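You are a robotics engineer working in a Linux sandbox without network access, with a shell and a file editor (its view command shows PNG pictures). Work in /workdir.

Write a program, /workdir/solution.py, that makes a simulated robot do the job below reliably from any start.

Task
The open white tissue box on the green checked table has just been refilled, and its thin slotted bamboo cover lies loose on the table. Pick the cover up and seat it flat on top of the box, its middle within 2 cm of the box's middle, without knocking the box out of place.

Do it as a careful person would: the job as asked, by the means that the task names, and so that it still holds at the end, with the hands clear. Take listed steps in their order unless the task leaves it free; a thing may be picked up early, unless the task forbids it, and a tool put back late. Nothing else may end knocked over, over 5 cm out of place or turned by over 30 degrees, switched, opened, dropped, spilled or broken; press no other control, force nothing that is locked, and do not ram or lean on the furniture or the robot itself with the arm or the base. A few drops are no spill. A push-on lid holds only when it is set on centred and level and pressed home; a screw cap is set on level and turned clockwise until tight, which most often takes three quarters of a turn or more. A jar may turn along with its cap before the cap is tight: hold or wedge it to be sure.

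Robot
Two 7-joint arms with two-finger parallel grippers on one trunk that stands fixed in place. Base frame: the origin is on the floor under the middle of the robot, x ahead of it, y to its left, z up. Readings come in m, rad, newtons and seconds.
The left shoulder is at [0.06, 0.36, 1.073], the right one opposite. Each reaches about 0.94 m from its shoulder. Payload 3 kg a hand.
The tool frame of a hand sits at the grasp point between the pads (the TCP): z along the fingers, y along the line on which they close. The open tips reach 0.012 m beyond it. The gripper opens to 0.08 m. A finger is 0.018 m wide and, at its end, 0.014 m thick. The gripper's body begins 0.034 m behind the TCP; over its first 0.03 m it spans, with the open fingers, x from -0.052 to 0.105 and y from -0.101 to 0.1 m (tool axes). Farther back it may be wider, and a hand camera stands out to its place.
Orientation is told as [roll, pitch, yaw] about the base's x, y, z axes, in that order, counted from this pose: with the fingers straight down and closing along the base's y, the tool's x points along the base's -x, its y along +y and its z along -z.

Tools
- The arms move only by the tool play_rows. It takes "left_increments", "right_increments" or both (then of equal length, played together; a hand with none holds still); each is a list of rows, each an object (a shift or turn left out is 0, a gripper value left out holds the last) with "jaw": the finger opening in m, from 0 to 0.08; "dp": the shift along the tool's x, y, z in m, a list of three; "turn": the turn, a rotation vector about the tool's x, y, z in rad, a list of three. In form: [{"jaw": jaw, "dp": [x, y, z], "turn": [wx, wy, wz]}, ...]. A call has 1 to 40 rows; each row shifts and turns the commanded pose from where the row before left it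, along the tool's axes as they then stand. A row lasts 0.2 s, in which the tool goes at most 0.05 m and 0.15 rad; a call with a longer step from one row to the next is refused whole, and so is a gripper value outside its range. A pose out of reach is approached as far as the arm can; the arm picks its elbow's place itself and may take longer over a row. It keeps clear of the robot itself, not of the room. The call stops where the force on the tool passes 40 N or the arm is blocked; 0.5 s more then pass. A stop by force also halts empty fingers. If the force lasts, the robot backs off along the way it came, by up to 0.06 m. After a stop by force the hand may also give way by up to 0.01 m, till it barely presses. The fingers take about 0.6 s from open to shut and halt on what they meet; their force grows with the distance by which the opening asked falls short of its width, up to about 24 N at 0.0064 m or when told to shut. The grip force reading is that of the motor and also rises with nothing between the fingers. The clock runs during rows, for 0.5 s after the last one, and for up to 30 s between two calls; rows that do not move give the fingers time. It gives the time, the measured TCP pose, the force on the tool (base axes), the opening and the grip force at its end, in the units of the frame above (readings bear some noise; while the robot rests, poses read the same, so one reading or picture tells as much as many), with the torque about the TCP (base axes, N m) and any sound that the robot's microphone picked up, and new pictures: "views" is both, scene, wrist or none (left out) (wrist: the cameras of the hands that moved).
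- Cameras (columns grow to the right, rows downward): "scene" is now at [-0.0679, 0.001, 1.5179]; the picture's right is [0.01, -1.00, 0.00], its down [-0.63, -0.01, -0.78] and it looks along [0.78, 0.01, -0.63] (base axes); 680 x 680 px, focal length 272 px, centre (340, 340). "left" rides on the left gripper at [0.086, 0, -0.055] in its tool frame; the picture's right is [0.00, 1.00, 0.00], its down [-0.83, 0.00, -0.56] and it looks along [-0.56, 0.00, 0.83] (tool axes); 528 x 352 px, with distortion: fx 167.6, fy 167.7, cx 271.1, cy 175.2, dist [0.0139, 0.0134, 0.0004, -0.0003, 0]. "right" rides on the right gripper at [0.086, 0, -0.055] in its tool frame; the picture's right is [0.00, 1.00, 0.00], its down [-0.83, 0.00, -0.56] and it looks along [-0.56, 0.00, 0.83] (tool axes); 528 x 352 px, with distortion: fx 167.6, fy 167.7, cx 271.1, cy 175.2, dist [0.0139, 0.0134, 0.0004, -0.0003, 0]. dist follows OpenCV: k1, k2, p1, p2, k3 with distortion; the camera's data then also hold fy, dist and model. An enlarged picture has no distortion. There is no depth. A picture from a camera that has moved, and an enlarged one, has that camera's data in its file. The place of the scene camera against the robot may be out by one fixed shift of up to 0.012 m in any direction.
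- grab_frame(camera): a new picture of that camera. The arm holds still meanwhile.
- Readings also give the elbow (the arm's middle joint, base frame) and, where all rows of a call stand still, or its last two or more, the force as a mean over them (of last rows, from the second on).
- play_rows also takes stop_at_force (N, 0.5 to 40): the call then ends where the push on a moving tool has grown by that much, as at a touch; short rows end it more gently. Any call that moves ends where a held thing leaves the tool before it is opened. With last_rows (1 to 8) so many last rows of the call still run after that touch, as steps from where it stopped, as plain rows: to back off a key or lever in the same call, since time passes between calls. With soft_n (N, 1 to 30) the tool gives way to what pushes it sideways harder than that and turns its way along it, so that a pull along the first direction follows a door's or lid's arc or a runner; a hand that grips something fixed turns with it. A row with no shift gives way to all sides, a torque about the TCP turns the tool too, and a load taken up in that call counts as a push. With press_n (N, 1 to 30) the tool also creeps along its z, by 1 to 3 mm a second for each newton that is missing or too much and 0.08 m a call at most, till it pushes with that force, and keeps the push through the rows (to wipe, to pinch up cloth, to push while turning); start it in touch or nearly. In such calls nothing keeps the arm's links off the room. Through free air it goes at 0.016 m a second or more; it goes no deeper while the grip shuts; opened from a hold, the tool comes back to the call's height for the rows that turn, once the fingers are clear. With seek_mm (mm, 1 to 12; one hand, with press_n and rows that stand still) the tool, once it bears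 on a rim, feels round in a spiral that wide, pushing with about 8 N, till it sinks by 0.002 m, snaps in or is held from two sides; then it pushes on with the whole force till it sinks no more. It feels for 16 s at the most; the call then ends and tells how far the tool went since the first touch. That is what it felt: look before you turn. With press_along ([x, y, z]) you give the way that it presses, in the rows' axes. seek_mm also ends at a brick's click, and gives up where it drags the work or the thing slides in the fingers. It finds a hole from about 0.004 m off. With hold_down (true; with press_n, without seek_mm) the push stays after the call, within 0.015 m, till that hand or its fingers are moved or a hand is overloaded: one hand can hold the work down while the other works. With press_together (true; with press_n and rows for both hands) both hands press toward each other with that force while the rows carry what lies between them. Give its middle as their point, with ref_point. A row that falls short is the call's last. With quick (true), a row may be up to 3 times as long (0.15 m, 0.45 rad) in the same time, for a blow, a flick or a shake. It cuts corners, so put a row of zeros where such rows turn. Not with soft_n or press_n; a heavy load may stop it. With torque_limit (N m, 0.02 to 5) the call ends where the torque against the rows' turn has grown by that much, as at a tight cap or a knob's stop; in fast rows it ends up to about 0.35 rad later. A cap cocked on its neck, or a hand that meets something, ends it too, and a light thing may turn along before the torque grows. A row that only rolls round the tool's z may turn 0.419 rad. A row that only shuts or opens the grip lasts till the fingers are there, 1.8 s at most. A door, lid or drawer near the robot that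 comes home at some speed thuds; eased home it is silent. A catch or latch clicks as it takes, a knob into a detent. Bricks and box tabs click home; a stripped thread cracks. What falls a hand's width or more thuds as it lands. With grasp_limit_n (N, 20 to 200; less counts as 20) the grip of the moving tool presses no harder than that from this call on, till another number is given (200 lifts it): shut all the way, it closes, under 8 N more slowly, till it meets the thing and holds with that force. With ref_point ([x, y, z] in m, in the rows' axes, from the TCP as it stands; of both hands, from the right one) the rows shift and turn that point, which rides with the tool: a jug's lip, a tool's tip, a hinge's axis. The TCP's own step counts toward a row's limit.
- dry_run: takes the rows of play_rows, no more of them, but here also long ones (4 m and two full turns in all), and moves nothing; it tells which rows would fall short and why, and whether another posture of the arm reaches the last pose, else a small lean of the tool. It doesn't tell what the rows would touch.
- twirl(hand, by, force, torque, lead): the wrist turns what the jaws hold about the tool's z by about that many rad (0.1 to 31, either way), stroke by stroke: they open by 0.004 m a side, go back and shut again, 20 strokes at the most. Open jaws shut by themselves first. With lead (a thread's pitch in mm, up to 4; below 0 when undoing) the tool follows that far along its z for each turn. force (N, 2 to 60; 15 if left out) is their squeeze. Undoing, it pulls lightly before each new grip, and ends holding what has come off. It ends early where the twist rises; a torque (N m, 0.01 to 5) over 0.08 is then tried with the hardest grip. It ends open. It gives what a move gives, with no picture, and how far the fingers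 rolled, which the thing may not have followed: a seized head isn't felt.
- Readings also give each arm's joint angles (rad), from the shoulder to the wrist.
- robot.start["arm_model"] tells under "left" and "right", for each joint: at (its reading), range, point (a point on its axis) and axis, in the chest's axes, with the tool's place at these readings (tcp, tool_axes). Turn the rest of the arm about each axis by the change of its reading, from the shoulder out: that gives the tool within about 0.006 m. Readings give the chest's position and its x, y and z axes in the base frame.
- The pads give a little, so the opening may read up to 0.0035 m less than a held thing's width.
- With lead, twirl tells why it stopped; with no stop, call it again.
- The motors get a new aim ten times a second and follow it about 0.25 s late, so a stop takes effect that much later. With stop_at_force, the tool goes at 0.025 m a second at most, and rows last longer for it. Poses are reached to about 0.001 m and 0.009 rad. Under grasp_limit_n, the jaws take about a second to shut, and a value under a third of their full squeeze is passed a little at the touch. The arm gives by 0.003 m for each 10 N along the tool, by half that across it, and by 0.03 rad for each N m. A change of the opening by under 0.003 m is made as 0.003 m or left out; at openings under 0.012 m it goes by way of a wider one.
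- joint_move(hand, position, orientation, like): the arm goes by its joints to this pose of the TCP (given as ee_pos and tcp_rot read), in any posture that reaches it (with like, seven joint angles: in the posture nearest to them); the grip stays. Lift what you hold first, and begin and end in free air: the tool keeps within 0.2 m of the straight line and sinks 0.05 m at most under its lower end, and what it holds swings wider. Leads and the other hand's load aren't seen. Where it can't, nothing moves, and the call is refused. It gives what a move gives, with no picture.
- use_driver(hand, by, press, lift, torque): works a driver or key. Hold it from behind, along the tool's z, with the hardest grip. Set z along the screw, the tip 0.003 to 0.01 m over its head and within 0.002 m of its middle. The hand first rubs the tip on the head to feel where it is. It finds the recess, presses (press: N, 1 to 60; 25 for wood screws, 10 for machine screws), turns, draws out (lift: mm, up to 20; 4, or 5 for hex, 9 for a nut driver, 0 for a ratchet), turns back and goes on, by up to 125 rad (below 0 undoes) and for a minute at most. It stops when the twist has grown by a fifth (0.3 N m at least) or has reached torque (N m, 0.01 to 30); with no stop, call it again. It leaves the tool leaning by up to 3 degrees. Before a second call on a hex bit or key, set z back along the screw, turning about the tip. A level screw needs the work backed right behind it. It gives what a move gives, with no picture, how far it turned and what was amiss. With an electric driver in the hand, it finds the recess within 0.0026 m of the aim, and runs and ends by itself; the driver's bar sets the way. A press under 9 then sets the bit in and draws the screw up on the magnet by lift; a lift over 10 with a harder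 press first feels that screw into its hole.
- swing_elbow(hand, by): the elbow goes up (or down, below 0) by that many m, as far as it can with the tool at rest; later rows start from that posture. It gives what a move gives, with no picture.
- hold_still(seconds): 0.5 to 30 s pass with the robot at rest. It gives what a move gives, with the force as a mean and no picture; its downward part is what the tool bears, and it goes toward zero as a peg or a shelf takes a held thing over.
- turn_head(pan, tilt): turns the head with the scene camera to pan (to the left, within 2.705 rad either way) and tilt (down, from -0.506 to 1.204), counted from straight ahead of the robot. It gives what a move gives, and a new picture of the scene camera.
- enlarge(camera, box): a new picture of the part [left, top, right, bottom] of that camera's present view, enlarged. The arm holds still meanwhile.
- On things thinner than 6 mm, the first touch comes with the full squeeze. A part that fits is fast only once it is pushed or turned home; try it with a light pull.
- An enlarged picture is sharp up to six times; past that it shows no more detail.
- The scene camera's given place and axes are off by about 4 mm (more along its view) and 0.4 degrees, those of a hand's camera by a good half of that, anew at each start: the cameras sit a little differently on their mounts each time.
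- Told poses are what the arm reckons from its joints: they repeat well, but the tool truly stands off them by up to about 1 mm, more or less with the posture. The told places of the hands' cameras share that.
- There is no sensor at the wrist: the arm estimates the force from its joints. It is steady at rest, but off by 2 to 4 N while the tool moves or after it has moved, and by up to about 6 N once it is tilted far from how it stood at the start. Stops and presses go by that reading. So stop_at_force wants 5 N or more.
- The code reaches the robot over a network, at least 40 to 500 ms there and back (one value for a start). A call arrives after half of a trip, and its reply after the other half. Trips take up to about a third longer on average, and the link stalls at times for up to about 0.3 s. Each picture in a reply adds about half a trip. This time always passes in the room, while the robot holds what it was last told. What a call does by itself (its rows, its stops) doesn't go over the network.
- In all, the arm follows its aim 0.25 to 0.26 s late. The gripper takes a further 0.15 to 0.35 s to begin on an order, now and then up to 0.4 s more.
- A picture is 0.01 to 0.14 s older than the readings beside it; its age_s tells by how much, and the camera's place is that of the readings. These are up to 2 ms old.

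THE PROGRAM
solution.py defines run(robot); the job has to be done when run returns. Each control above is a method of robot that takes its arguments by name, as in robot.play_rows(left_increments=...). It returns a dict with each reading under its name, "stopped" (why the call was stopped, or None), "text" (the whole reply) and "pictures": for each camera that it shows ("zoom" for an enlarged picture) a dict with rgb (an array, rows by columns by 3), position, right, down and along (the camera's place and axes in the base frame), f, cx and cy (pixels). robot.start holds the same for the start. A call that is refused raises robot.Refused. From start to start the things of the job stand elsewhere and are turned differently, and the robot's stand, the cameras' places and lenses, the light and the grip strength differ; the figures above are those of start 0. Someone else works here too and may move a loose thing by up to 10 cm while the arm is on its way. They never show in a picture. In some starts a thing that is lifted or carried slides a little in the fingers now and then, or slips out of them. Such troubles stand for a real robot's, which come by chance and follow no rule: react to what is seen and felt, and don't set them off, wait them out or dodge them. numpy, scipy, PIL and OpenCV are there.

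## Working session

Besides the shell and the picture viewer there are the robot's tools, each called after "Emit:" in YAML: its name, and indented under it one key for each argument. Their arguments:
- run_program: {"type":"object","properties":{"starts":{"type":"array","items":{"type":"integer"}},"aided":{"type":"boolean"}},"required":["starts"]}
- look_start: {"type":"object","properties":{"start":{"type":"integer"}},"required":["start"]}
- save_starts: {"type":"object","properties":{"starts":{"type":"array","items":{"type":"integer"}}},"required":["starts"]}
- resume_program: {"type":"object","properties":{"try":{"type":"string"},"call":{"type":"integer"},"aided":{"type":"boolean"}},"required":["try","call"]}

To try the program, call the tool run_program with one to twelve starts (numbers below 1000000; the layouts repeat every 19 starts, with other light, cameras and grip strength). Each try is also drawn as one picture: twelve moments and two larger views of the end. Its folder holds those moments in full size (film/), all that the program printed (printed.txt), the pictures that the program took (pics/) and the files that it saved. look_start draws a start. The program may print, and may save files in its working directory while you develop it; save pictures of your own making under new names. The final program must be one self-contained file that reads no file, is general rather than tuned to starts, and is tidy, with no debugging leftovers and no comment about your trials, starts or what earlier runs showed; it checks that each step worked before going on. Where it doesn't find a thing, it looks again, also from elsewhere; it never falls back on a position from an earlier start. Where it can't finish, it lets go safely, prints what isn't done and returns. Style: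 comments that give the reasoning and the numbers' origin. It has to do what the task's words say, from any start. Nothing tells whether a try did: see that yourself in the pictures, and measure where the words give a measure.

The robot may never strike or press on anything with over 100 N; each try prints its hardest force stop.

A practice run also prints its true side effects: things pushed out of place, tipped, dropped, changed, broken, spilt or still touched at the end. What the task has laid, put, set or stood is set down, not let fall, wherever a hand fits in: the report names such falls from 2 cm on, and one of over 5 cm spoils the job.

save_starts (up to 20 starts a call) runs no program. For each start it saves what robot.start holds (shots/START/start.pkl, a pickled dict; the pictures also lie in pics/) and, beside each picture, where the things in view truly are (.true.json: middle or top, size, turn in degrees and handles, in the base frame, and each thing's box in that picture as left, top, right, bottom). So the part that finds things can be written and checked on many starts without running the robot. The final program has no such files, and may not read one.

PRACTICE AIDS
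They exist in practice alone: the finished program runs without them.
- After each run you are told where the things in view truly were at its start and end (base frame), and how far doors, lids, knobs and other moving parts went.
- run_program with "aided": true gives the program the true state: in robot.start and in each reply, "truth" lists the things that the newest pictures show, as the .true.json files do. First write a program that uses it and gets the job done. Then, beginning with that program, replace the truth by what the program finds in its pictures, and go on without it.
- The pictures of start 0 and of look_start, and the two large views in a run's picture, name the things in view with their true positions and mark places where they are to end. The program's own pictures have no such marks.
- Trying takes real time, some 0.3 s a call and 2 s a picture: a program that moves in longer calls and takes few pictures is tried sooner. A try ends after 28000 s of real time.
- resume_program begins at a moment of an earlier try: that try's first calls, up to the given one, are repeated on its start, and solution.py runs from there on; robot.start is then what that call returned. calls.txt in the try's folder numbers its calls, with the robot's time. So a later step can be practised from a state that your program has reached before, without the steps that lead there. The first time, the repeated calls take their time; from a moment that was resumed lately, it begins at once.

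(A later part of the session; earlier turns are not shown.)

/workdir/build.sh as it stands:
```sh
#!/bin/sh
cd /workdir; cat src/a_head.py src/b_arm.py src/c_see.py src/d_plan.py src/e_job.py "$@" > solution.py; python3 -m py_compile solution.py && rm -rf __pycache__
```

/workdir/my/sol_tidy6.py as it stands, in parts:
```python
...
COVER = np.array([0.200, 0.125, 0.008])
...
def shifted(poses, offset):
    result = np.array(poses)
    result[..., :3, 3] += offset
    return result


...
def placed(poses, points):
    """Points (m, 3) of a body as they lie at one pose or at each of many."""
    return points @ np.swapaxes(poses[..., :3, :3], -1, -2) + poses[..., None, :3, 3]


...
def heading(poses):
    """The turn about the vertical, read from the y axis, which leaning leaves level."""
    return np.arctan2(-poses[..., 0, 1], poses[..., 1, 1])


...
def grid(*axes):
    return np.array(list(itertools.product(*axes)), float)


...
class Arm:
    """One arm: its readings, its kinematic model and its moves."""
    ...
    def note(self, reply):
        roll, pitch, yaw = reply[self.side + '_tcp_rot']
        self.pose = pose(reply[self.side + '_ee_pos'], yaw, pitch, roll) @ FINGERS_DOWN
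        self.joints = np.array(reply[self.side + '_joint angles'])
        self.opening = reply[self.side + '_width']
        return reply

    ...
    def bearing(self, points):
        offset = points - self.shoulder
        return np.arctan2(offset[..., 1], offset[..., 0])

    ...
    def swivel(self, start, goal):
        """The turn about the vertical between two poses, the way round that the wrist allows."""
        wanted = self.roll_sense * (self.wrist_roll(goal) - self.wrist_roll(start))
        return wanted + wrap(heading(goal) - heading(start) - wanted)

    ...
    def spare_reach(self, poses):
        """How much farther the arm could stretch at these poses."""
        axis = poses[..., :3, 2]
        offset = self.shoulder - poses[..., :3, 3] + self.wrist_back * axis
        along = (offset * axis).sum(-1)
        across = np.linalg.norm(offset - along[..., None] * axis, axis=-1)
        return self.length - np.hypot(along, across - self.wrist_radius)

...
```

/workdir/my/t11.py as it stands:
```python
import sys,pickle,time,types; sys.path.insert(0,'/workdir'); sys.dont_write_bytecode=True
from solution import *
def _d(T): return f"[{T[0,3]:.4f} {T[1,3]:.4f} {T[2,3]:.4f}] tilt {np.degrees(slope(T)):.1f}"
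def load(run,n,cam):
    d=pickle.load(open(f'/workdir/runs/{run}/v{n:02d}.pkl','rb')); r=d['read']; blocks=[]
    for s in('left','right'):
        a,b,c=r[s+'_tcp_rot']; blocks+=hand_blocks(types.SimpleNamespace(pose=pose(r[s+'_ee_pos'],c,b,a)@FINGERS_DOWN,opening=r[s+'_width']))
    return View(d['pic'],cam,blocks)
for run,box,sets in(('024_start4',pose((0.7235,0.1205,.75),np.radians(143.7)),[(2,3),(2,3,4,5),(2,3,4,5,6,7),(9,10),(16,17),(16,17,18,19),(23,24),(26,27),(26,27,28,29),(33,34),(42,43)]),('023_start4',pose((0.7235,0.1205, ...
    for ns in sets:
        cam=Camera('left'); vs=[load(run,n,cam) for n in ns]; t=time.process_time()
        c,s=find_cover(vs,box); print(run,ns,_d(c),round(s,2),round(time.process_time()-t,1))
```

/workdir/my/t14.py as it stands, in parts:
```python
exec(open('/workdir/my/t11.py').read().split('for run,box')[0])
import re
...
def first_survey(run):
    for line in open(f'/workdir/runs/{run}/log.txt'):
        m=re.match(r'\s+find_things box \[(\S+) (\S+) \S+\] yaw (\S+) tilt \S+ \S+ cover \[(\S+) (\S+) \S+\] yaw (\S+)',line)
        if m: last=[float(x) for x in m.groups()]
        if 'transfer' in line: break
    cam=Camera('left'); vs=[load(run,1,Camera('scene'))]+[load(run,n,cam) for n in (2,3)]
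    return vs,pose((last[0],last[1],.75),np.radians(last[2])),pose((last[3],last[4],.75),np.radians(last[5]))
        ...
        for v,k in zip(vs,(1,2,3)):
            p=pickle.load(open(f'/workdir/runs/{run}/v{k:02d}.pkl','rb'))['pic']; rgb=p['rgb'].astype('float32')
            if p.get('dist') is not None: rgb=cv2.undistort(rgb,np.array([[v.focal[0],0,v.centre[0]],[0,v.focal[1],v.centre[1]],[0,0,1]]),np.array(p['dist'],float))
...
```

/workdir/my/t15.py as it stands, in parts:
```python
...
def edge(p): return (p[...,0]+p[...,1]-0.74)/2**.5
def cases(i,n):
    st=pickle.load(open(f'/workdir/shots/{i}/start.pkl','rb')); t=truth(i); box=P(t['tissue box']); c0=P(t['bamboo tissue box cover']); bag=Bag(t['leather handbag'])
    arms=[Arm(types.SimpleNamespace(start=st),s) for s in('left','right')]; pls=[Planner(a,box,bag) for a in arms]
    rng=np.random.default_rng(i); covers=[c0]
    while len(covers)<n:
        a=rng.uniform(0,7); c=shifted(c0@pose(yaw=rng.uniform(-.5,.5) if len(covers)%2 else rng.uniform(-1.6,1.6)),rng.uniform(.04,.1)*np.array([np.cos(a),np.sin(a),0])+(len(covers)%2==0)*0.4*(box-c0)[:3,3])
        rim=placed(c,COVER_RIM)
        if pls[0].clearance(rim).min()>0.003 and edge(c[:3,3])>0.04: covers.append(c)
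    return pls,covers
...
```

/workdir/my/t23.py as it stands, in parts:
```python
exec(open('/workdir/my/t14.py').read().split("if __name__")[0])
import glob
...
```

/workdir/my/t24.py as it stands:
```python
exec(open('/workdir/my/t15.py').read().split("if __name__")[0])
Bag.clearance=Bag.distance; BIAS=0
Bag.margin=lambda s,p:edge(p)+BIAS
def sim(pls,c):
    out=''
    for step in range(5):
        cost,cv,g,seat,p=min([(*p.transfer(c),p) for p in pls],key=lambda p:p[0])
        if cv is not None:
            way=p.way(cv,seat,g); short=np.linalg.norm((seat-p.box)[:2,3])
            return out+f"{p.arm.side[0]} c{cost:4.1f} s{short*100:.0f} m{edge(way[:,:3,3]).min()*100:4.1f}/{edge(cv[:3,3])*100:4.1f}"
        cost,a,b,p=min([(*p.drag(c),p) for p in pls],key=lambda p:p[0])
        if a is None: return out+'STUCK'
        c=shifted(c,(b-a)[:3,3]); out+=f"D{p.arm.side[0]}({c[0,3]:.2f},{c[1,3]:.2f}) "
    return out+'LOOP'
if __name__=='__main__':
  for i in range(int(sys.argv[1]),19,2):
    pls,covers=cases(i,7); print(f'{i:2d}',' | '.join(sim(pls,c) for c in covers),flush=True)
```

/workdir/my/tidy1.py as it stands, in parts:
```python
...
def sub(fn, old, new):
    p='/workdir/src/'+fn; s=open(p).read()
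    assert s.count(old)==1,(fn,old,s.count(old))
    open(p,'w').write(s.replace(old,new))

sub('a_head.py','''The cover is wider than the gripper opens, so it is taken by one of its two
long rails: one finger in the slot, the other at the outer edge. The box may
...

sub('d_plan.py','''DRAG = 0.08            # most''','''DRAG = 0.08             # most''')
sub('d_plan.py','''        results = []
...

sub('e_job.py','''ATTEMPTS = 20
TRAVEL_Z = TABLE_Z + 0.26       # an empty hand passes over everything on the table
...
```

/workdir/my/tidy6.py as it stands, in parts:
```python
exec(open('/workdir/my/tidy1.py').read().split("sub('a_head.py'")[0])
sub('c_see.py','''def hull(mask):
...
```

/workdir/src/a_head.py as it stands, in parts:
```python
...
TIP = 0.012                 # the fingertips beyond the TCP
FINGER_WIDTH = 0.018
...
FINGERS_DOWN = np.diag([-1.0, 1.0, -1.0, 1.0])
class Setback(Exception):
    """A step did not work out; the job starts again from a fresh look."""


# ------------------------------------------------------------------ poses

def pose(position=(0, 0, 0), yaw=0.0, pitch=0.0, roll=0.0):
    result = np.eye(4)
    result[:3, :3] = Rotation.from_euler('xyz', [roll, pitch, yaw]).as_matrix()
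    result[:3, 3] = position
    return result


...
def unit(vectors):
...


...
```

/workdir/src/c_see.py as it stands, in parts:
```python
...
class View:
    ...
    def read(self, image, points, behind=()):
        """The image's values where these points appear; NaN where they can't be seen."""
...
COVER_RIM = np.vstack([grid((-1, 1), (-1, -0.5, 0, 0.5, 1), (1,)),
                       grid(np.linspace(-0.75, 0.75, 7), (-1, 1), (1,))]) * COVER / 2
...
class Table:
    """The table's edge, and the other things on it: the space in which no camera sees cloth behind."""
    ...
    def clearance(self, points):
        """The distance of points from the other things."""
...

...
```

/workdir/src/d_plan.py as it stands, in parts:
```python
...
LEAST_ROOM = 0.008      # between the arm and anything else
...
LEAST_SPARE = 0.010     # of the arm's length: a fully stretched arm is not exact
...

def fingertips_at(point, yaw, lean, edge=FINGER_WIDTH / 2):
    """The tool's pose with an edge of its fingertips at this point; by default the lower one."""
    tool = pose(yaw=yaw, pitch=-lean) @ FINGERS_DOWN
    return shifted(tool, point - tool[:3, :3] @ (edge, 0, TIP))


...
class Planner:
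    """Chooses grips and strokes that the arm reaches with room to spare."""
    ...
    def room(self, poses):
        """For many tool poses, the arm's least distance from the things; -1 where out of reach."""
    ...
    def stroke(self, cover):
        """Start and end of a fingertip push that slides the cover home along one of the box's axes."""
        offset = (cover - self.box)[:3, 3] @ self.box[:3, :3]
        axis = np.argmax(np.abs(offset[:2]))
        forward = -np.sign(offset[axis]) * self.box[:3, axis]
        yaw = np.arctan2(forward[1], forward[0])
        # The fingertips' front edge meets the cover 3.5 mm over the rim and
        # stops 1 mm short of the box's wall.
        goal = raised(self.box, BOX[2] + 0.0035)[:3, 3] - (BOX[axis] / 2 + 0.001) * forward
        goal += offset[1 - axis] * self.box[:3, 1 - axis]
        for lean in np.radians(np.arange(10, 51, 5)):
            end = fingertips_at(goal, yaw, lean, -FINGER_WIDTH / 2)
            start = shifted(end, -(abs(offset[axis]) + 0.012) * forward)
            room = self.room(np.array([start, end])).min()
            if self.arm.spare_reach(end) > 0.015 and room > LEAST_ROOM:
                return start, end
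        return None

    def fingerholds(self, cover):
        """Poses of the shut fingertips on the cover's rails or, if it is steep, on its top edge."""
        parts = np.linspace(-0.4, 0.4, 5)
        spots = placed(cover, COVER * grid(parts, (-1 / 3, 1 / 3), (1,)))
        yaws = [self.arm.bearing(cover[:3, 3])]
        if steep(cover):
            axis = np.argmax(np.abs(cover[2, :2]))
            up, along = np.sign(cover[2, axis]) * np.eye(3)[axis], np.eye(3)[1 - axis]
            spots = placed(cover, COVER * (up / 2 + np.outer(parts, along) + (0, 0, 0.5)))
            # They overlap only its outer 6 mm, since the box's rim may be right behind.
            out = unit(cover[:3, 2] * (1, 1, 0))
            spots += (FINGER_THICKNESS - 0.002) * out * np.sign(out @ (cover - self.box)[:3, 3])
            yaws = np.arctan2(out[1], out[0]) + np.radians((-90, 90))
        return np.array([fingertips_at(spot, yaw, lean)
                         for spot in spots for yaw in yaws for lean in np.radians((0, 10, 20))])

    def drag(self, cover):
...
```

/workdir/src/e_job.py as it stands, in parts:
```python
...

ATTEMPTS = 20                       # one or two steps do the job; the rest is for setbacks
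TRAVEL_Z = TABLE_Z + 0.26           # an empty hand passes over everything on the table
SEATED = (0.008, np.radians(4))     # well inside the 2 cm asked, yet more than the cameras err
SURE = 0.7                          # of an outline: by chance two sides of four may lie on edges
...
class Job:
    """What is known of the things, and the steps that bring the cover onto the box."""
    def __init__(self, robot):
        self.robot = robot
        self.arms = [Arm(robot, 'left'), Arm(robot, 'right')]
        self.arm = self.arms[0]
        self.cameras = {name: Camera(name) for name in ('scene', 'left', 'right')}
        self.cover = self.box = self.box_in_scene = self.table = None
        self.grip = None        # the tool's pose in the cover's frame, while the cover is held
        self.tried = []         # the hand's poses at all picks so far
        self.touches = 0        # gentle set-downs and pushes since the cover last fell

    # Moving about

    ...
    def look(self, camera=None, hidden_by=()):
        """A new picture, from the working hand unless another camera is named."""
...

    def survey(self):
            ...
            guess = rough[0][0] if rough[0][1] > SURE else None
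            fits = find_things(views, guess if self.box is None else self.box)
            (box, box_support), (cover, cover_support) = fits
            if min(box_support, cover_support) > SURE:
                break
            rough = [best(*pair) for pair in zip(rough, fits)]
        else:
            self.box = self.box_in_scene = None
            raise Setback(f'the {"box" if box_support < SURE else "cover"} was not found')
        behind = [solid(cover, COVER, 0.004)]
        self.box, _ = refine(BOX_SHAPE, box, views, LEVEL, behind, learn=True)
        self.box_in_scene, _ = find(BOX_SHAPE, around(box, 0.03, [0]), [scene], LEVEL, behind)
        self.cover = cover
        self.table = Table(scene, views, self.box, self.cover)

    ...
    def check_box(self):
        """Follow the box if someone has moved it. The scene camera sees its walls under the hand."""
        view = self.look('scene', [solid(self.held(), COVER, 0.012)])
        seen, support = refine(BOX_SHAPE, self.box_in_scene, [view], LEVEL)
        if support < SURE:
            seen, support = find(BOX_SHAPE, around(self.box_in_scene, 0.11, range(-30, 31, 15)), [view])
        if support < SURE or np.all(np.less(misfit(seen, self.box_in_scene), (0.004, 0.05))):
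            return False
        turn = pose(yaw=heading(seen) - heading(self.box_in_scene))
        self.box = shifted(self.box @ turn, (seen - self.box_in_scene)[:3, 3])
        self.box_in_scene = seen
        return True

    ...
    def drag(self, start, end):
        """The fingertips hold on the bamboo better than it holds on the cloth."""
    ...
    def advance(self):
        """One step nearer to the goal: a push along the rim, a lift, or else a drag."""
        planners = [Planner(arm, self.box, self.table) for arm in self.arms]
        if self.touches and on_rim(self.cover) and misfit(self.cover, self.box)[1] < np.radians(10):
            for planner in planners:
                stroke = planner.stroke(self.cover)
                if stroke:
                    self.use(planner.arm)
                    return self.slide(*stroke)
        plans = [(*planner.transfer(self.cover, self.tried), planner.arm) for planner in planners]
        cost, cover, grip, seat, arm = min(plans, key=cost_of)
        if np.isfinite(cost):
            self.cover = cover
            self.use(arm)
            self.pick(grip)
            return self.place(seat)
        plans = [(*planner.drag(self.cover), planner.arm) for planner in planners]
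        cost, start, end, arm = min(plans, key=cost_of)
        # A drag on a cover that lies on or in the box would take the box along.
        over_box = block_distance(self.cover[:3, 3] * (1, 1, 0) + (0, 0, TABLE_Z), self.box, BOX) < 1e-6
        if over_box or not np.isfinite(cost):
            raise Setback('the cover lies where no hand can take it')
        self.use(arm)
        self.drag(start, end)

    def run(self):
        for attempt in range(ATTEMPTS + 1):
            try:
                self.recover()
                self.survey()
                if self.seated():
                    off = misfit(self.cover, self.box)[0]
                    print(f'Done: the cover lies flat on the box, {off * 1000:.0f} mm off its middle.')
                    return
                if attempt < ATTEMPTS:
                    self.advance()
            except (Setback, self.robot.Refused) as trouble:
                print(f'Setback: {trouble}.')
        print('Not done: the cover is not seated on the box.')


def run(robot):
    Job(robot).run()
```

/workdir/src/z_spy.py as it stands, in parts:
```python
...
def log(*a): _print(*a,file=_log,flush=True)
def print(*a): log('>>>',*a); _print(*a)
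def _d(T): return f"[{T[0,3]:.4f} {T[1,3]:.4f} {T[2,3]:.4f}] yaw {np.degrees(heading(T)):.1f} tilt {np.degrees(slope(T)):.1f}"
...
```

```bash
cd /workdir; cat > my/t25.py <<'EOF'
exec(open('/workdir/my/t24.py').read().split("if __name__")[0])
np.set_printoptions(precision=3,suppress=True,linewidth=220)
for i,k in((4,3),(11,2),(11,3)):
    pls,covers=cases(i,7); c=covers[k]; p=pls[0]
    print(i,k,'cover0',covers[0][:2,3],np.degrees(heading(covers[0])).round(),'cover',c[:2,3],np.degrees(heading(c)).round(),'box',p.box[:2,3],np.degrees(heading(p.box)).round(),'gap',p.clearance(placed(c,COVER_RIM)).min())
    for p in pls:
        st=p.fingerholds(c); print(p.arm.side,'spare',p.arm.spare_reach(st).reshape(-1,3).max(0),'room',p.room(st).reshape(-1,3).max(0))
EOF
python my/t25.py; python - <<'EOF'
import re,glob
import numpy as np
# how far, and which way, the cover was moved by the other person in the logged runs
for f in sorted(glob.glob('/workdir/runs/0[123]*/log.txt')):
    L=open(f).read().split('\n'); prev=None; flag=False
    for l in L:
        m=re.match(r'\s+find_things box \[(\S+) (\S+) \S+\] yaw \S+ tilt \S+ \S+ cover \[(\S+) (\S+) \S+\] yaw (\S+)',l)
        if m:
            cur=np.array([float(x) for x in m.groups()])
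            if flag==2: print(f.split('/')[-2],prev,(cur-prev).round(3),np.hypot(*(cur-prev)[2:4]).round(3)); flag=False
            elif flag: flag=2; continue
            prev=cur
        if 'no longer where' in l: flag=1
EOF
```

```text
013_start1 [8.780e-01 3.240e-02 7.028e-01 2.945e-01 1.349e+02] [-0.    -0.    -0.045 -0.054  1.2  ] 0.07
013_start14 [ 8.779e-01 -1.010e-02  7.639e-01  2.881e-01  1.348e+02] [ 1.0e-03  0.0e+00  5.2e-02 -1.8e-02  1.2e+00] 0.055
013_start18 [ 8.625e-01 -4.940e-02  7.091e-01  1.931e-01  1.348e+02] [ 0.    -0.     0.024 -0.066 -0.7  ] 0.07
013_start4 [7.231e-01 1.205e-01 8.384e-01 2.240e-01 1.348e+02] [0.    0.    0.039 0.05  1.7  ] 0.064
014_start11 [ 8.396e-01 -1.200e-02  8.942e-01  1.979e-01  1.350e+02] [-0.001  0.     0.053  0.012  0.6  ] 0.055
014_start21 [ 9.246e-01 -7.870e-02  6.476e-01  2.610e-01  1.348e+02] [ 0.     0.     0.02  -0.092  0.1  ] 0.094
020_start40 [ 9.226e-01 -7.790e-02  7.110e-01  8.810e-02  1.347e+02] [-0.    -0.    -0.027  0.09  -0.3  ] 0.094
020_start46 [7.992e-01 2.680e-02 6.904e-01 2.750e-01 1.350e+02] [ 0.001 -0.001  0.051 -0.009  0.6  ] 0.052
021_start52 [ 8.830e-01 -7.400e-03  7.686e-01  2.906e-01  1.351e+02] [-0.001  0.    -0.058 -0.004  0.5  ] 0.059
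021_start54 [8.746e-01 9.220e-02 6.932e-01 2.672e-01 1.352e+02] [ 1.0e-03  0.0e+00 -2.8e-02 -7.6e-02 -2.9e+00] 0.08
021_start56 [ 8.679e-01 -5.340e-02  7.153e-01  1.878e-01  1.350e+02] [-0.     0.    -0.031  0.047 -0.2  ] 0.057
021_start64 [7.450e-01 9.060e-02 8.452e-01 2.148e-01 1.351e+02] [0.    0.    0.058 0.022 0.8  ] 0.062
021_start68 [ 8.405e-01 -6.200e-03  8.967e-01  2.047e-01  1.351e+02] [ 1.0e-03 -1.0e-03  5.4e-02  6.8e-02  1.2e+00] 0.087
022_start0 [8.656e-01 3.130e-02 6.059e-01 2.489e-01 1.351e+02] [-0.     0.     0.074 -0.017 -0.4  ] 0.076
022_start1 [8.783e-01 3.240e-02 7.030e-01 2.944e-01 1.349e+02] [-0.    -0.    -0.05  -0.056  2.3  ] 0.075
023_start2 [ 0.9205 -0.081   0.7808  0.1123 10.8   ] [0.004 0.002 0.004 0.003 1.1  ] 0.006
023_start2 [ 0.9244 -0.0788  0.7853  0.1157 11.9   ] [ 0.   0.   0.   0.  -0.1] 0.0
023_start4 [ 0.7227  0.1205  0.8009  0.1438 16.1   ] [1.00e-03 0.00e+00 0.00e+00 0.00e+00 4.33e+01] 0.0
023_start4 [ 0.7235  0.1209  0.8012  0.1438 59.4   ] [ 0.0e+00 -1.0e-03  0.0e+00 -1.0e-03 -5.6e+00] 0.001
023_start7 [7.488e-01 8.870e-02 8.479e-01 2.124e-01 1.351e+02] [ 0.     0.    -0.014  0.083  0.   ] 0.084
026_start18 [ 8.623e-01 -4.920e-02  7.091e-01  1.932e-01  1.349e+02] [ 0.001 -0.001  0.013 -0.055 -0.6  ] 0.057
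026_start20 [8.741e-01 3.530e-02 7.001e-01 2.976e-01 1.347e+02] [-0.     0.     0.045  0.048  3.6  ] 0.066
026_start26 [7.443e-01 8.920e-02 8.441e-01 2.129e-01 1.349e+02] [0.    0.    0.058 0.02  0.8  ] 0.061
026_start31 [8.875e-01 6.830e-02 6.825e-01 1.637e-01 1.350e+02] [-0.001 -0.     0.055  0.034  0.8  ] 0.065
031_start19 [8.614e-01 3.130e-02 6.027e-01 2.512e-01 1.348e+02] [ 0.    -0.001  0.046 -0.049 -0.2  ] 0.067
031_start21 [ 0.9236 -0.0785  0.7902  0.1286 11.7   ] [0.001 0.    0.001 0.    0.1  ] 0.001
031_start21 [ 0.9241 -0.0781  0.7637  0.1229 15.5   ] [ 0.  -0.  -0.   0.  -0.2] 0.0
031_start31 [8.876e-01 6.840e-02 6.826e-01 1.638e-01 1.349e+02] [-0.001 -0.001  0.032  0.066 -1.   ] 0.073
031_start35 [8.800e-01 9.090e-02 7.000e-01 2.647e-01 1.366e+02] [0.    0.    0.028 0.067 0.9  ] 0.073Traceback (most recent call last):
  File "/workdir/my/t25.py", line 1, in <module>
    exec(open('/workdir/my/t24.py').read().split("if __name__")[0])
    ~~~~^^^^^^^^^^^^^^^^^^^^^^^^^^^^^^^^^^^^^^^^^^^^^^^^^^^^^^^^^^^
  File "<string>", line 1
    exec(open('/workdir/my/t15.py').read().split("
                                                 ^
SyntaxError: unterminated string literal (detected at line 1)
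```

```bash
cd /workdir; python - <<'EOF'
s=open('my/t15.py').read().split("if __name__")[0]+'\n'+open('my/t24.py').read().split('\n',1)[1].split("if __name__")[0]
open('my/simlib.py','w').write(s)
EOF
cat > my/t25.py <<'EOF'
exec(open('/workdir/my/simlib.py').read())
np.set_printoptions(precision=3,suppress=True,linewidth=220)
for i,k in((4,3),(11,2),(11,3)):
    pls,covers=cases(i,7); c=covers[k]; p=pls[0]
    print(i,k,'cover0',covers[0][:2,3],np.degrees(heading(covers[0])).round(),'cover',c[:2,3],np.degrees(heading(c)).round(),'box',p.box[:2,3],np.degrees(heading(p.box)).round(),'gap',p.clearance(placed(c,COVER_RIM)).min())
    for p in pls:
        st=p.fingerholds(c); print(p.arm.side,'spare',p.arm.spare_reach(st).reshape(-1,3).max(0),'room',p.room(st).reshape(-1,3).max(0))
EOF
python my/t25.py; cat > my/t26.py <<'EOF'
exec(open('/workdir/my/simlib.py').read())
for i in range(int(sys.argv[1]),19,2):
    pls,covers=cases(i,1); out=[]; N=0
    for r in(0.05,0.075,0.1):
        for a in np.radians(np.arange(0,360,20)):
            c=shifted(covers[0],r*np.array([np.cos(a),np.sin(a),0]))
            if pls[0].clearance(placed(c,COVER_RIM)).min()<0.003 or edge(c[:3,3])<0.05: continue
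            N+=1; s=sim(pls,c)
            if s[0] not in 'lr' or float(s.split('m')[1].split('/')[0])<4.5: out.append(f'\n     {c[0,3]:.3f},{c[1,3]:.3f} {s}')
    print(f'{i:2d}',N,''.join(out),flush=True)
EOF
export OMP_NUM_THREADS=1 OPENBLAS_NUM_THREADS=1; time (python my/t26.py 0 > my/o0.txt 2>&1 & python my/t26.py 1 > my/o1.txt 2>&1; wait); cat my/o0.txt my/o1.txt
```

```text
4 3 cover0 [0.838 0.226] -45.0 cover [0.91  0.169] -64.0 box [0.724 0.122] -36.0 gap 0.0242776193426557
left spare [0.002 0.036 0.064] room [-1.  0.  0.]
right spare [-0.162 -0.127 -0.098] room [-1. -1. -1.]
11 2 cover0 [0.894 0.201] -45.0 cover [0.966 0.136] -110.0 box [ 0.839 -0.01 ] -45.0 gap 0.013003404067527702
left spare [-0.094 -0.06  -0.031] room [-1. -1. -1.]
right spare [-0.152 -0.118 -0.088] room [-1. -1. -1.]
11 3 cover0 [0.894 0.201] -45.0 cover [0.979 0.247] -66.0 box [ 0.839 -0.01 ] -45.0 gap 0.12392770824121901
left spare [-0.059 -0.025  0.004] room [-1. -1. -1.]
right spare [-0.256 -0.221 -0.191] room [-1. -1. -1.]
 0 23 
 2 38 
     0.723,0.319 Dl(0.72,0.24) l c13.9 s7 m 7.8/15.7
 4 30 
     0.938,0.226 Dl(0.90,0.30) l c 0.5 s0 m 7.5/32.1
     0.915,0.162 Dl(0.87,0.23) l c 1.6 s0 m 7.5/25.9
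     0.932,0.192 STUCK
 6 35 
 8 46 
10 37 
12 23 
14 54 
16 31 
18 41 
 1 33 
 3 45 
 5 40 
 7 32 
     0.921,0.212 Dl(0.85,0.25) l c 0.5 s0 m 6.8/25.7
     0.916,0.186 Dl(0.85,0.23) l c 0.5 s0 m 6.8/23.6
     0.946,0.212 Dl(0.91,0.28) l c 0.7 s0 m 6.8/31.6
     0.940,0.246 Dl(0.90,0.32) l c 0.5 s0 m 6.8/33.6
     0.923,0.148 STUCK
     0.940,0.178 STUCK
 9 51 
11 45 
     0.969,0.201 Dl(0.90,0.24) l c 1.9 s0 m 6.3/28.3
     0.964,0.227 Dl(0.90,0.27) l c 0.9 s0 m 6.3/29.8
     0.907,0.127 Dl(0.87,0.20) l c 1.8 s0 m 6.3/22.9
     0.931,0.136 STUCK
     0.951,0.153 STUCK
     0.964,0.175 Dl(0.92,0.24) l c 1.5 s0 m 6.3/30.3
     0.994,0.201 STUCK
     0.988,0.235 STUCK
     0.971,0.265 Dl(0.89,0.27) l c 0.9 s0 m 6.3/29.4
     0.911,0.103 STUCK
     0.944,0.114 STUCK
     0.971,0.137 STUCK
     0.988,0.167 STUCK
13 29 
15 15 
17 22 
real	1m19.575s
user	2m36.953s
sys	0m0.052s
```

```bash
cd /workdir; python - <<'EOF'
exec(open('/workdir/my/tidy1.py').read().split("sub('a_head.py'")[0])
sub('d_plan.py','''def fingertips_at(point, yaw, lean, edge=FINGER_WIDTH / 2):
    """The tool's pose with an edge of its fingertips at this point; by default the lower one."""
    tool = pose(yaw=yaw, pitch=-lean) @ FINGERS_DOWN
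    return shifted(tool, point - tool[:3, :3] @ (edge, 0, TIP))
''','''def fingertips_at(point, yaw, lean, upper=False):
    """The tool's pose with the lower or the upper edge of its leaning fingertips at this point."""
    tool = pose(yaw=yaw, pitch=-lean) @ FINGERS_DOWN
    edge = FINGER_WIDTH / 2 * np.sign(-lean if upper else lean)
    return shifted(tool, point - tool[:3, :3] @ (edge, 0, TIP))
''')
sub('d_plan.py','fingertips_at(goal, yaw, lean, -FINGER_WIDTH / 2)','fingertips_at(goal, yaw, lean, upper=True)')
sub('d_plan.py','''        yaws = [self.arm.bearing(cover[:3, 3])]
''','''        yaws = self.arm.bearing(cover[:3, 3]) + np.radians((0, 180, 150, 210))
''')
sub('d_plan.py','''for lean in np.radians((0, 10, 20))])''','''for lean in np.radians(np.arange(-40, 21, 10))])''')
EOF
./build.sh; cat > my/t27.py <<'EOF'
exec(open('/workdir/my/simlib.py').read())
np.set_printoptions(precision=3,suppress=True,linewidth=220)
for i,xy in((4,(0.932,0.192)),(7,(0.923,0.148)),(7,(0.940,0.178)),(11,(0.931,0.136)),(11,(0.951,0.153)),(11,(0.994,0.201)),(11,(0.988,0.235)),(11,(0.911,0.103)),(11,(0.944,0.114)),(11,(0.971,0.137)),(11,(0.988,0.167))):
    pls,covers=cases(i,1); c=covers[0].copy(); c[:2,3]=xy; p=pls[0]
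    t=time.process_time(); s=sim(pls,c); print(i,xy,s,round(time.process_time()-t,1))
    st=p.fingerholds(c); print(p.room(st).reshape(10,-1,7).max(0))
EOF
python my/t27.py
```

```text
4 (0.932, 0.192) STUCK 1.8
[[-1.    -1.    -1.    -1.    -1.     0.     0.   ]
 [-0.04  -0.012  0.     0.    -1.    -1.    -1.   ]
 [-1.    -1.    -1.    -1.    -1.    -1.    -1.   ]
 [-0.036 -0.033 -0.003  0.    -1.    -1.    -1.   ]]
7 (0.923, 0.148) STUCK 1.5
[[-1.    -1.    -1.    -1.    -1.     0.    -0.006]
 [-0.027 -0.016 -0.006  0.    -1.    -1.    -1.   ]
 [-1.    -1.    -1.    -1.    -1.    -1.    -1.   ]
 [-0.025 -0.036 -0.021 -0.002 -1.    -1.    -1.   ]]
7 (0.94, 0.178) STUCK 1.7
[[-1.    -1.    -1.    -1.    -1.     0.     0.   ]
 [-0.02  -0.007  0.     0.    -1.    -1.    -1.   ]
 [-1.    -1.    -1.    -1.    -1.    -1.    -1.   ]
 [-0.024 -0.023 -0.003  0.    -1.    -1.    -1.   ]]
11 (0.931, 0.136) Dl(0.86,0.18) l c 2.8 s0 m 6.3/21.1 2.3
[[-1.    -1.    -1.    -1.    -1.     0.     0.   ]
 [ 0.035  0.035  0.     0.    -1.    -1.    -1.   ]
 [-1.    -1.    -1.    -1.    -1.    -1.    -1.   ]
 [ 0.006  0.017 -0.003  0.    -1.    -1.    -1.   ]]
11 (0.951, 0.153) Dl(0.88,0.19) l c 2.1 s0 m 6.3/23.7 2.3
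[[-1.    -1.    -1.    -1.    -1.    -1.     0.   ]
 [ 0.055  0.     0.    -1.    -1.    -1.    -1.   ]
 [-1.    -1.    -1.    -1.    -1.    -1.    -1.   ]
 [ 0.033  0.     0.    -1.    -1.    -1.    -1.   ]]
11 (0.994, 0.201) Dl(0.92,0.24) l c 1.6 s0 m 6.3/30.1 2.9
[[-1.    -1.    -1.    -1.    -1.    -1.    -1.   ]
 [ 0.037  0.039 -1.    -1.    -1.    -1.    -1.   ]
 [-1.    -1.    -1.    -1.    -1.    -1.    -1.   ]
 [ 0.017  0.028 -1.    -1.    -1.    -1.    -1.   ]]
11 (0.988, 0.235) Dl(0.92,0.27) l c 1.1 s0 m 6.3/32.1 3.1
[[-1.    -1.    -1.    -1.    -1.    -1.    -1.   ]
 [ 0.056  0.067 -1.    -1.    -1.    -1.    -1.   ]
 [-1.    -1.    -1.    -1.    -1.    -1.    -1.   ]
 [ 0.039  0.049 -1.    -1.    -1.    -1.    -1.   ]]
11 (0.911, 0.103) STUCK 1.4
[[-1.    -1.    -1.    -1.    -1.    -0.016  0.002]
 [ 0.003  0.004  0.007 -0.016 -1.    -1.    -1.   ]
 [-1.    -1.    -1.    -1.    -1.    -1.    -1.   ]
 [ 0.     0.    -0.019 -0.022 -1.    -1.    -1.   ]]
11 (0.944, 0.114) Dl(0.90,0.18) l c 2.8 s0 m 6.3/24.6 1.8
[[-1.    -1.    -1.    -1.    -1.    -1.    -0.004]
 [ 0.021  0.    -0.004 -1.    -1.    -1.    -1.   ]
 [-1.    -1.    -1.    -1.    -1.    -1.    -1.   ]
 [ 0.    -0.027 -0.022 -1.    -1.    -1.    -1.   ]]
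11 (0.971, 0.137) STUCK 1.7
[[-1.    -1.    -1.    -1.    -1.    -1.    -1.   ]
 [ 0.     0.    -1.    -1.    -1.    -1.    -1.   ]
 [-1.    -1.    -1.    -1.    -1.    -1.    -1.   ]
 [-0.018 -0.011 -1.    -1.    -1.    -1.    -1.   ]]
11 (0.988, 0.167) Dl(0.92,0.21) l c 3.1 s0 m 6.3/27.3 2.8
[[-1.    -1.    -1.    -1.    -1.    -1.    -1.   ]
 [ 0.006  0.009 -1.    -1.    -1.    -1.    -1.   ]
 [-1.    -1.    -1.    -1.    -1.    -1.    -1.   ]
 [ 0.     0.    -1.    -1.    -1.    -1.    -1.   ]]
```

```bash
cd /workdir; cat > my/t28.py <<'EOF'
exec(open('/workdir/my/simlib.py').read())
np.set_printoptions(precision=3,suppress=True,linewidth=220)
for i,xy in((4,(0.932,0.192)),(7,(0.923,0.148)),(7,(0.940,0.178)),(11,(0.911,0.103)),(11,(0.971,0.137))):
    pls,covers=cases(i,1); c=covers[0].copy(); c[:2,3]=xy; p=pls[0]
    spots=placed(c,COVER*grid((-0.44,-0.3,0,0.3),(-0.4,0,0.4),(1,))); G=[];K=[]
    for k,s in enumerate(spots):
      for yaw in range(0,360,30):
        for pit in range(-40,21,10):
          for roll in(-20,-10,0,10,20):
            t=pose(yaw=np.radians(yaw),pitch=-np.radians(pit),roll=np.radians(roll))@FINGERS_DOWN
            G.append(shifted(t,s-t[:3,:3]@(0.009*np.sign(pit),0,TIP))); K.append((k,yaw,pit,roll))
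    G=np.array(G);K=np.array(K); ok=p.arm.spare_reach(G)>0.01; G,K=G[ok],K[ok]
    r=p.room(G); o=np.argsort(-r)[:4]; z=K[:,3]==0; oz=np.argsort(-np.where(z,r,-1))[:3]
    print(i,xy,len(G),[(K[j].tolist(),round(r[j],3).item()) for j in o],'\n    no roll',[(K[j].tolist(),round(r[j],3).item()) for j in oz])
EOF
python my/t28.py
```

```text
4 (0.932, 0.192) 686 [([2, 120, -30, -10], 0.052), ([1, 210, 0, 20], 0.05), ([1, 240, 10, 20], 0.048), ([1, 90, -30, -10], 0.047)] 
    no roll [([1, 120, -40, 0], 0.036), ([4, 120, -40, 0], 0.032), ([1, 120, -30, 0], 0.032)]
7 (0.923, 0.148) 699 [([2, 120, -40, 0], 0.058), ([2, 120, -30, -10], 0.036), ([2, 30, 10, -20], 0.035), ([2, 210, -10, 20], 0.035)] 
    no roll [([2, 120, -40, 0], 0.058), ([1, 120, -40, 0], 0.008), ([4, 120, -40, 0], 0.004)]
7 (0.94, 0.178) 530 [([1, 210, 0, 20], 0.057), ([2, 120, -30, -10], 0.057), ([1, 90, -30, -10], 0.054), ([1, 240, 10, 20], 0.051)] 
    no roll [([1, 120, -40, 0], 0.043), ([4, 120, -40, 0], 0.038), ([1, 120, -30, 0], 0.038)]
11 (0.911, 0.103) 716 [([2, 240, 0, 20], 0.067), ([2, 240, 10, 20], 0.066), ([2, 240, -10, 20], 0.056), ([2, 30, 10, -20], 0.044)] 
    no roll [([2, 120, -40, 0], 0.044), ([2, 120, -30, 0], 0.033), ([1, 120, -40, 0], 0.031)]
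11 (0.971, 0.137) 139 [([0, 240, 0, 20], 0.03), ([0, 240, 10, 20], 0.03), ([0, 30, 10, -20], 0.022), ([0, 120, -40, 0], 0.021)] 
    no roll [([0, 120, -40, 0], 0.021), ([1, 180, -40, 0], 0.001), ([0, 180, -40, 0], 0.0)]
```

```bash
cd /workdir; python - <<'EOF'
exec(open('/workdir/my/tidy1.py').read().split("sub('a_head.py'")[0])
sub('d_plan.py','''        spots = placed(cover, COVER * grid(parts, (-1 / 3, 1 / 3), (1,)))
        yaws = self.arm.bearing(cover[:3, 3]) + np.radians((0, 180, 150, 210))
''','''        spots = placed(cover, COVER * grid(parts, (-0.38, 0.38), (1,)))
        yaws = heading(cover) + np.radians(np.arange(0, 360, 22.5))
''')
sub('d_plan.py','''        return np.array([fingertips_at(spot, yaw, lean)
                         for spot in spots for yaw in yaws for lean in np.radians(np.arange(-40, 21, 10))])
''','''        leans = np.radians(np.arange(-40, 21, 10))
        holds = np.array([fingertips_at(*choice) for choice in itertools.product(spots, yaws, leans)])
        return holds[self.arm.spare_reach(holds) > LEAST_SPARE]
''')
EOF
sed -n '/def fingerholds/,$p' src/d_plan.py
```

```text
    def fingerholds(self, cover):
        """Poses of the shut fingertips on the cover's rails or, if it is steep, on its top edge."""
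        parts = np.linspace(-0.4, 0.4, 5)
        spots = placed(cover, COVER * grid(parts, (-0.38, 0.38), (1,)))
        yaws = heading(cover) + np.radians(np.arange(0, 360, 22.5))
        if steep(cover):
            axis = np.argmax(np.abs(cover[2, :2]))
            up, along = np.sign(cover[2, axis]) * np.eye(3)[axis], np.eye(3)[1 - axis]
            spots = placed(cover, COVER * (up / 2 + np.outer(parts, along) + (0, 0, 0.5)))
            # They overlap only its outer 6 mm, since the box's rim may be right behind.
            out = unit(cover[:3, 2] * (1, 1, 0))
            spots += (FINGER_THICKNESS - 0.002) * out * np.sign(out @ (cover - self.box)[:3, 3])
            yaws = np.arctan2(out[1], out[0]) + np.radians((-90, 90))
        leans = np.radians(np.arange(-40, 21, 10))
        holds = np.array([fingertips_at(*choice) for choice in itertools.product(spots, yaws, leans)])
        return holds[self.arm.spare_reach(holds) > LEAST_SPARE]

    def drag(self, cover):
        """How to draw the cover, under the shut fingertips, to an easier place: cost, start and end."""
        starts = self.fingerholds(cover)
        start_room = self.room(starts)
        outline = placed(cover, COVER_RIM)
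        # It is to come no nearer to other things than it is, and to get clear of what it touches.
        least = np.clip(self.clearance(outline).min() - 0.002, 0.001, 0.018)
        plan = (np.inf, None, None)
        for angle in np.radians(np.arange(0, 360, 30)):
            way = DRAG * np.array([np.cos(angle), np.sin(angle), 0])
            swept = np.vstack([outline + part * way for part in (0.3, 0.6, 1)])
            before, after = self.table.margin(cover[:3, 3] + np.outer((0, 1), way))
            if self.clearance(swept).min() < least or after < min(before, EDGE_MARGIN):
                continue
            room = np.minimum(start_room, self.room(shifted(starts, way)))
            if room.max() < LEAST_ROOM:
                continue
            # Held near its front, the cover trails behind instead of swinging round.
            ahead = (starts - cover)[:, :3, 3] @ unit(way)
            start = starts[np.argmax(np.where(room < LEAST_ROOM, -1, ahead + np.minimum(room, 0.04)))]
            # If one drag is not enough anywhere, the nearest place is the best.
            cost = min(self.transfer(shifted(cover, way))[0], 30)
            cost += 20 * np.linalg.norm(cover[:3, 3] + way - self.arm.shoulder)
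            if cost < plan[0]:
                plan = (cost, start, shifted(start, way))
        return plan
```

```bash
cd /workdir; python - <<'EOF'
exec(open('/workdir/my/tidy1.py').read().split("sub('a_head.py'")[0])
sub('d_plan.py','''        holds = np.array([fingertips_at(*choice) for choice in itertools.product(spots, yaws, leans)])
        return holds[self.arm.spare_reach(holds) > LEAST_SPARE]
''','''        holds = np.array([fingertips_at(*choice) for choice in itertools.product(spots, yaws, leans)])
        return holds[self.room(holds) > LEAST_ROOM]
''')
sub('d_plan.py','''        starts = self.fingerholds(cover)
        start_room = self.room(starts)
        outline''','''        plan = (np.inf, None, None)
        starts = self.fingerholds(cover)
        if not len(starts):
            return plan
        start_room = self.room(starts)
        # As with grips, leaning and swivelling cost something, here counted in m of room.
        effort = 0.1 * (1 + starts[:, 2, 2]) + 0.003 * np.abs(self.arm.swivel(self.arm.pose, starts))
        outline''')
sub('d_plan.py','''0.001, 0.018)
        plan = (np.inf, None, None)
''','''0.001, 0.018)
''')
sub('d_plan.py','''            ahead = (starts - cover)[:, :3, 3] @ unit(way)
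            start = starts[np.argmax(np.where(room < LEAST_ROOM, -1, ahead + np.minimum(room, 0.04)))]
''','''            merit = (starts - cover)[:, :3, 3] @ unit(way) + np.minimum(room, 0.04) - effort
            start = starts[np.argmax(np.where(room < LEAST_ROOM, -1, merit))]
''')
EOF
./build.sh; export OMP_NUM_THREADS=1 OPENBLAS_NUM_THREADS=1; sed -i 's/^    st=p.fingerholds.*//' my/t27.py; python my/t27.py;  time (python my/t26.py 0 > my/o0.txt 2>&1 & python my/t26.py 1 > my/o1.txt 2>&1; wait); grep -h "STUCK\|LOOP" my/o0.txt my/o1.txt; ls runs/020_start40 | head -30
```

```text
4 (0.932, 0.192) Dl(0.86,0.23) l c 0.8 s0 m 7.5/25.1 1.7
7 (0.923, 0.148) STUCK 1.0
7 (0.94, 0.178) STUCK 1.0
11 (0.931, 0.136) Dl(0.86,0.18) l c 2.8 s0 m 6.3/21.1 1.8
11 (0.951, 0.153) Dl(0.88,0.19) l c 2.1 s0 m 6.3/23.7 1.7
11 (0.994, 0.201) Dl(0.92,0.24) l c 1.6 s0 m 6.3/30.1 1.8
11 (0.988, 0.235) Dl(0.92,0.27) l c 1.1 s0 m 6.3/32.1 2.0
11 (0.911, 0.103) STUCK 1.1
11 (0.944, 0.114) Dl(0.90,0.18) l c 2.8 s0 m 6.3/24.6 1.5
11 (0.971, 0.137) Dl(0.90,0.18) l c 2.8 s0 m 6.3/24.0 1.6
11 (0.988, 0.167) STUCK 1.1
     0.923,0.148 STUCK
     0.940,0.178 STUCK
     0.911,0.103 STUCK
     0.988,0.167 STUCK
calls.txt
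film
film.png
log.txt
pics
printed.txt
solution.py
v01.pkl
v02.pkl
v03.pkl
v04.pkl
v05.pkl
v06.pkl
v07.pkl
v08.pkl
v09.pkl
v10.pkl
v11.pkl
v12.pkl
v13.pkl
v14.pkl
v15.pkl
v16.pkl
v17.pkl
v18.pkl
v19.pkl
v20.pkl
v21.pkl
v22.pkl
v23.pkl
real	1m32.661s
user	2m53.963s
sys	0m0.247s
```

Emit:
save_starts:
  starts: [40,59,78]

```text
shots/40: start.pkl, pics/000_scene.true.json, pics/000_right.true.json, pics/000_left.true.json
shots/59: start.pkl, pics/000_scene.true.json, pics/000_right.true.json, pics/000_left.true.json
shots/78: start.pkl, pics/000_scene.true.json, pics/000_right.true.json, pics/000_left.true.json
```

```bash
cd /workdir; export OMP_NUM_THREADS=1 OPENBLAS_NUM_THREADS=1; sed -i 's/np.arange(0, 360, 22.5)/np.arange(0, 360, 15)/' src/d_plan.py; ./build.sh; python my/t27.py; cat > my/t29.py <<'EOF'
exec(open('/workdir/my/simlib.py').read())
exec(open('/workdir/my/t14.py').read().split("if __name__")[0].replace("exec(open('/workdir/my/t11.py').read().split('for run,box')[0])",open('/workdir/my/t11.py').read().split('for run,box')[0]))
for run,i in(('020_start40',40),('021_start59',59),('021_start78',78),('023_start2',2),('031_start21',21)):
    vs,box,cover=first_survey(run); tb=Table(vs[0],vs[1:],box,cover)
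    st=pickle.load(open(f'/workdir/shots/{i}/start.pkl','rb')); arms=[Arm(types.SimpleNamespace(start=st),s) for s in('left','right')]
    for k,r in ((1,arms[1]),(3,arms[0])): r.note(pickle.load(open(f'/workdir/runs/{run}/v{k:02d}.pkl','rb'))['read'])
    pls=[Planner(a,box,tb) for a in arms]; t=time.process_time(); print(run,sim(pls,cover),round(time.process_time()-t,1))
EOF
python my/t29.py
```

```text
4 (0.932, 0.192) Dl(0.86,0.23) l c 0.8 s0 m 7.5/25.1 2.0
7 (0.923, 0.148) Dl(0.88,0.22) l c 2.1 s0 m 6.8/25.5 1.7
7 (0.94, 0.178) STUCK 1.3
11 (0.931, 0.136) Dl(0.86,0.18) l c 2.8 s0 m 6.3/21.1 2.1
11 (0.951, 0.153) Dl(0.88,0.19) l c 2.1 s0 m 6.3/23.7 2.0
11 (0.994, 0.201) Dl(0.92,0.24) l c 1.6 s0 m 6.3/30.1 1.9
11 (0.988, 0.235) Dl(0.92,0.27) l c 1.1 s0 m 6.3/32.1 2.2
11 (0.911, 0.103) Dl(0.87,0.17) l c 2.8 s0 m 6.3/21.4 1.7
11 (0.944, 0.114) Dl(0.90,0.18) l c 2.8 s0 m 6.3/24.6 1.5
11 (0.971, 0.137) Dl(0.90,0.18) l c 2.8 s0 m 6.3/24.0 1.7
11 (0.988, 0.167) STUCK 1.1
020_start40 l c17.3 s7 m 7.9/11.3 0.4
021_start59 Dr(0.68,0.18) r c18.4 s2 m 4.7/ 9.0 4.2
021_start78 l c17.2 s7 m 7.7/11.1 0.4
023_start2 l c15.0 s7 m 7.6/11.0 0.4
031_start21 l c17.2 s7 m 8.1/11.6 0.4
```

```bash
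cd /workdir; export OMP_NUM_THREADS=1 OPENBLAS_NUM_THREADS=1; cat > my/t30.py <<'EOF'
exec(open('/workdir/my/simlib.py').read())
np.set_printoptions(precision=3,suppress=True,linewidth=220)
for i,xy in((7,(0.940,0.178)),(11,(0.988,0.167))):
    pls,covers=cases(i,1); c=covers[0].copy(); c[:2,3]=xy; p=pls[0]
    st=p.fingerholds(c); print(i,len(st),p.room(st).max(), np.degrees(heading(st)).round(), np.degrees(np.arccos(-st[:,2,2])).round())
    o=placed(c,COVER_RIM); print('gap',p.clearance(o).min())
    for a in range(60,240,15):
        w=0.08*np.array([np.cos(np.radians(a)),np.sin(np.radians(a)),0]); print(a,p.clearance(o+w).min().round(3),p.room(shifted(st,w)).max().round(3),p.room(shifted(st,w/2)).max().round(3))
EOF
python my/t30.py
```

```text
Traceback (most recent call last):
  File "/workdir/my/t30.py", line 5, in <module>
    st=p.fingerholds(c); print(i,len(st),p.room(st).max(), np.degrees(heading(st)).round(), np.degrees(np.arccos(-st[:,2,2])).round())
                                         ~~~~~~~~~~~~~~^^
ValueError: zero-size array to reduction operation maximum which has no identity
```

```bash
cd /workdir; python - <<'EOF'
exec(open('/workdir/my/tidy1.py').read().split("sub('a_head.py'")[0])
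sub('d_plan.py','''        """Poses of the shut fingertips on the cover's rails or, if it is steep, on its top edge."""
        parts = np.linspace(-0.4, 0.4, 5)
        spots = placed(cover, COVER * grid(parts, (-0.38, 0.38), (1,)))
''','''        """Poses of the shut fingertips 15 mm inside the cover's outline or, if steep, on its top edge."""
        ring = np.delete(grid((-1, 0, 1), (-1, 0, 1), (1,)), 4, axis=0)     # the middle is the slot
        spots = placed(cover, ring * (COVER[0] / 2 - 0.015, COVER[1] / 2 - 0.015, COVER[2]))
''')
sub('d_plan.py','''            spots = placed(cover, COVER * (up / 2 + np.outer(parts, along) + (0, 0, 0.5)))
''','''            spots = up / 2 + np.outer(np.linspace(-0.4, 0.4, 5), along) + (0, 0, 0.5)
            spots = placed(cover, COVER * spots)
''')
EOF
./build.sh; export OMP_NUM_THREADS=1 OPENBLAS_NUM_THREADS=1; python my/t27.py; python my/t29.py; (python my/t26.py 0 > my/o0.txt 2>&1 & python my/t26.py 1 > my/o1.txt 2>&1; wait); grep -h "STUCK\|LOOP\|rror" my/o0.txt my/o1.txt
```

```text
4 (0.932, 0.192) Dl(0.86,0.23) l c 0.8 s0 m 7.5/25.1 1.5
7 (0.923, 0.148) Dl(0.88,0.22) l c 2.1 s0 m 6.8/25.5 1.4
7 (0.94, 0.178) Dl(0.87,0.22) l c 1.2 s0 m 6.8/24.7 1.5
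11 (0.931, 0.136) Dl(0.86,0.18) l c 2.8 s0 m 6.3/21.1 1.6
11 (0.951, 0.153) Dl(0.88,0.19) l c 2.1 s0 m 6.3/23.7 1.6
11 (0.994, 0.201) Dl(0.92,0.24) l c 1.6 s0 m 6.3/30.1 1.7
11 (0.988, 0.235) Dl(0.92,0.27) l c 1.1 s0 m 6.3/32.1 2.0
11 (0.911, 0.103) Dl(0.87,0.17) l c 2.8 s0 m 6.3/21.4 1.6
11 (0.944, 0.114) Dl(0.90,0.18) l c 2.8 s0 m 6.3/24.6 1.5
11 (0.971, 0.137) Dl(0.90,0.18) l c 2.8 s0 m 6.3/24.0 1.6
11 (0.988, 0.167) Dl(0.91,0.17) l c 3.0 s0 m 6.3/23.7 1.9
020_start40 l c17.3 s7 m 7.9/11.3 0.4
021_start59 Dr(0.68,0.18) r c18.4 s2 m 4.7/ 9.0 3.4
021_start78 l c17.2 s7 m 7.7/11.1 0.4
023_start2 l c15.0 s7 m 7.6/11.0 0.4
031_start21 l c17.2 s7 m 8.1/11.6 0.4
```

```bash
cd /workdir; python - <<'EOF'
exec(open('/workdir/my/tidy1.py').read().split("sub('a_head.py'")[0])
sub('a_head.py','''    """A step did not work out; the job starts again from a fresh look."""
''','''    """A step did not work out; the job starts again from a fresh look."""


class DeadEnd(Setback):
    """A look gave no step to take."""
''')
sub('e_job.py','''ATTEMPTS = 20                       # one or two steps do the job; the rest is for setbacks
''','''ATTEMPTS = 20                       # one or two steps do the job; the rest is for setbacks
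DEAD_ENDS = 5                       # after so many fruitless looks, another won't help
''')
sub('e_job.py','''            raise Setback(f'the {"box"''','''            raise DeadEnd(f'the {"box"''')
sub('e_job.py',"raise Setback('the cover lies where no hand can take it')","raise DeadEnd('the cover lies where no hand can take it')")
sub('e_job.py','''    def run(self):
        for attempt''','''    def run(self):
        dead_ends = 0
        for attempt''')
sub('e_job.py','''                print(f'Setback: {trouble}.')
''','''                print(f'Setback: {trouble}.')
                dead_ends += isinstance(trouble, DeadEnd)
                if dead_ends == DEAD_ENDS:
                    break
''')
sub('e_job.py','''        if support < SURE or np.all(''','''        # Out of sight, it has been moved or is behind the arm. Once it has been
        # sought with the hands free, the arm is taken to be the reason.
        if support < SURE and not self.box_sought:
            self.box_sought = True
            raise Setback('the box is not to be seen where it was')
        if support < SURE or np.all(''')
sub('e_job.py','''        self.touches = 0        # gentle set-downs and pushes since the cover last fell
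''','''        self.touches = 0        # gentle set-downs and pushes since the cover last fell
        self.box_sought = False
''')
EOF
cat > src/z_far.py <<'EOF'


_advance=Job.advance
def _adv(s):
    if not hasattr(s,'pushed'):
        s.pushed=True
        target={4:(0.932,0.192),7:(0.94,0.178),11:(0.971,0.150)}[min(((4,0.724),(7,0.747),(11,0.839)),key=lambda k:abs(k[1]-s.box[0,3]))[0]]
        way=np.array([*(target-s.cover[:2,3]),0]); p=Planner(s.arm,s.box,s.table)
        st=p.fingerholds(s.cover); r=np.minimum(p.room(st),p.room(shifted(st,way))); a=st[np.argmax(r)]
        log('FAR',way,r.max(),_d(a))
        if r.max()>0.008:
            try: return s.drag(a,shifted(a,way))
            except Setback:
                del s.pushed; raise
    return _advance(s)
Job.advance=_adv
EOF
./build.sh src/z_spy.py src/z_far.py; awk 'length>105{print FILENAME": "FNR}' src/[a-e]*.py
```

```text
src/d_plan.py: 172
```

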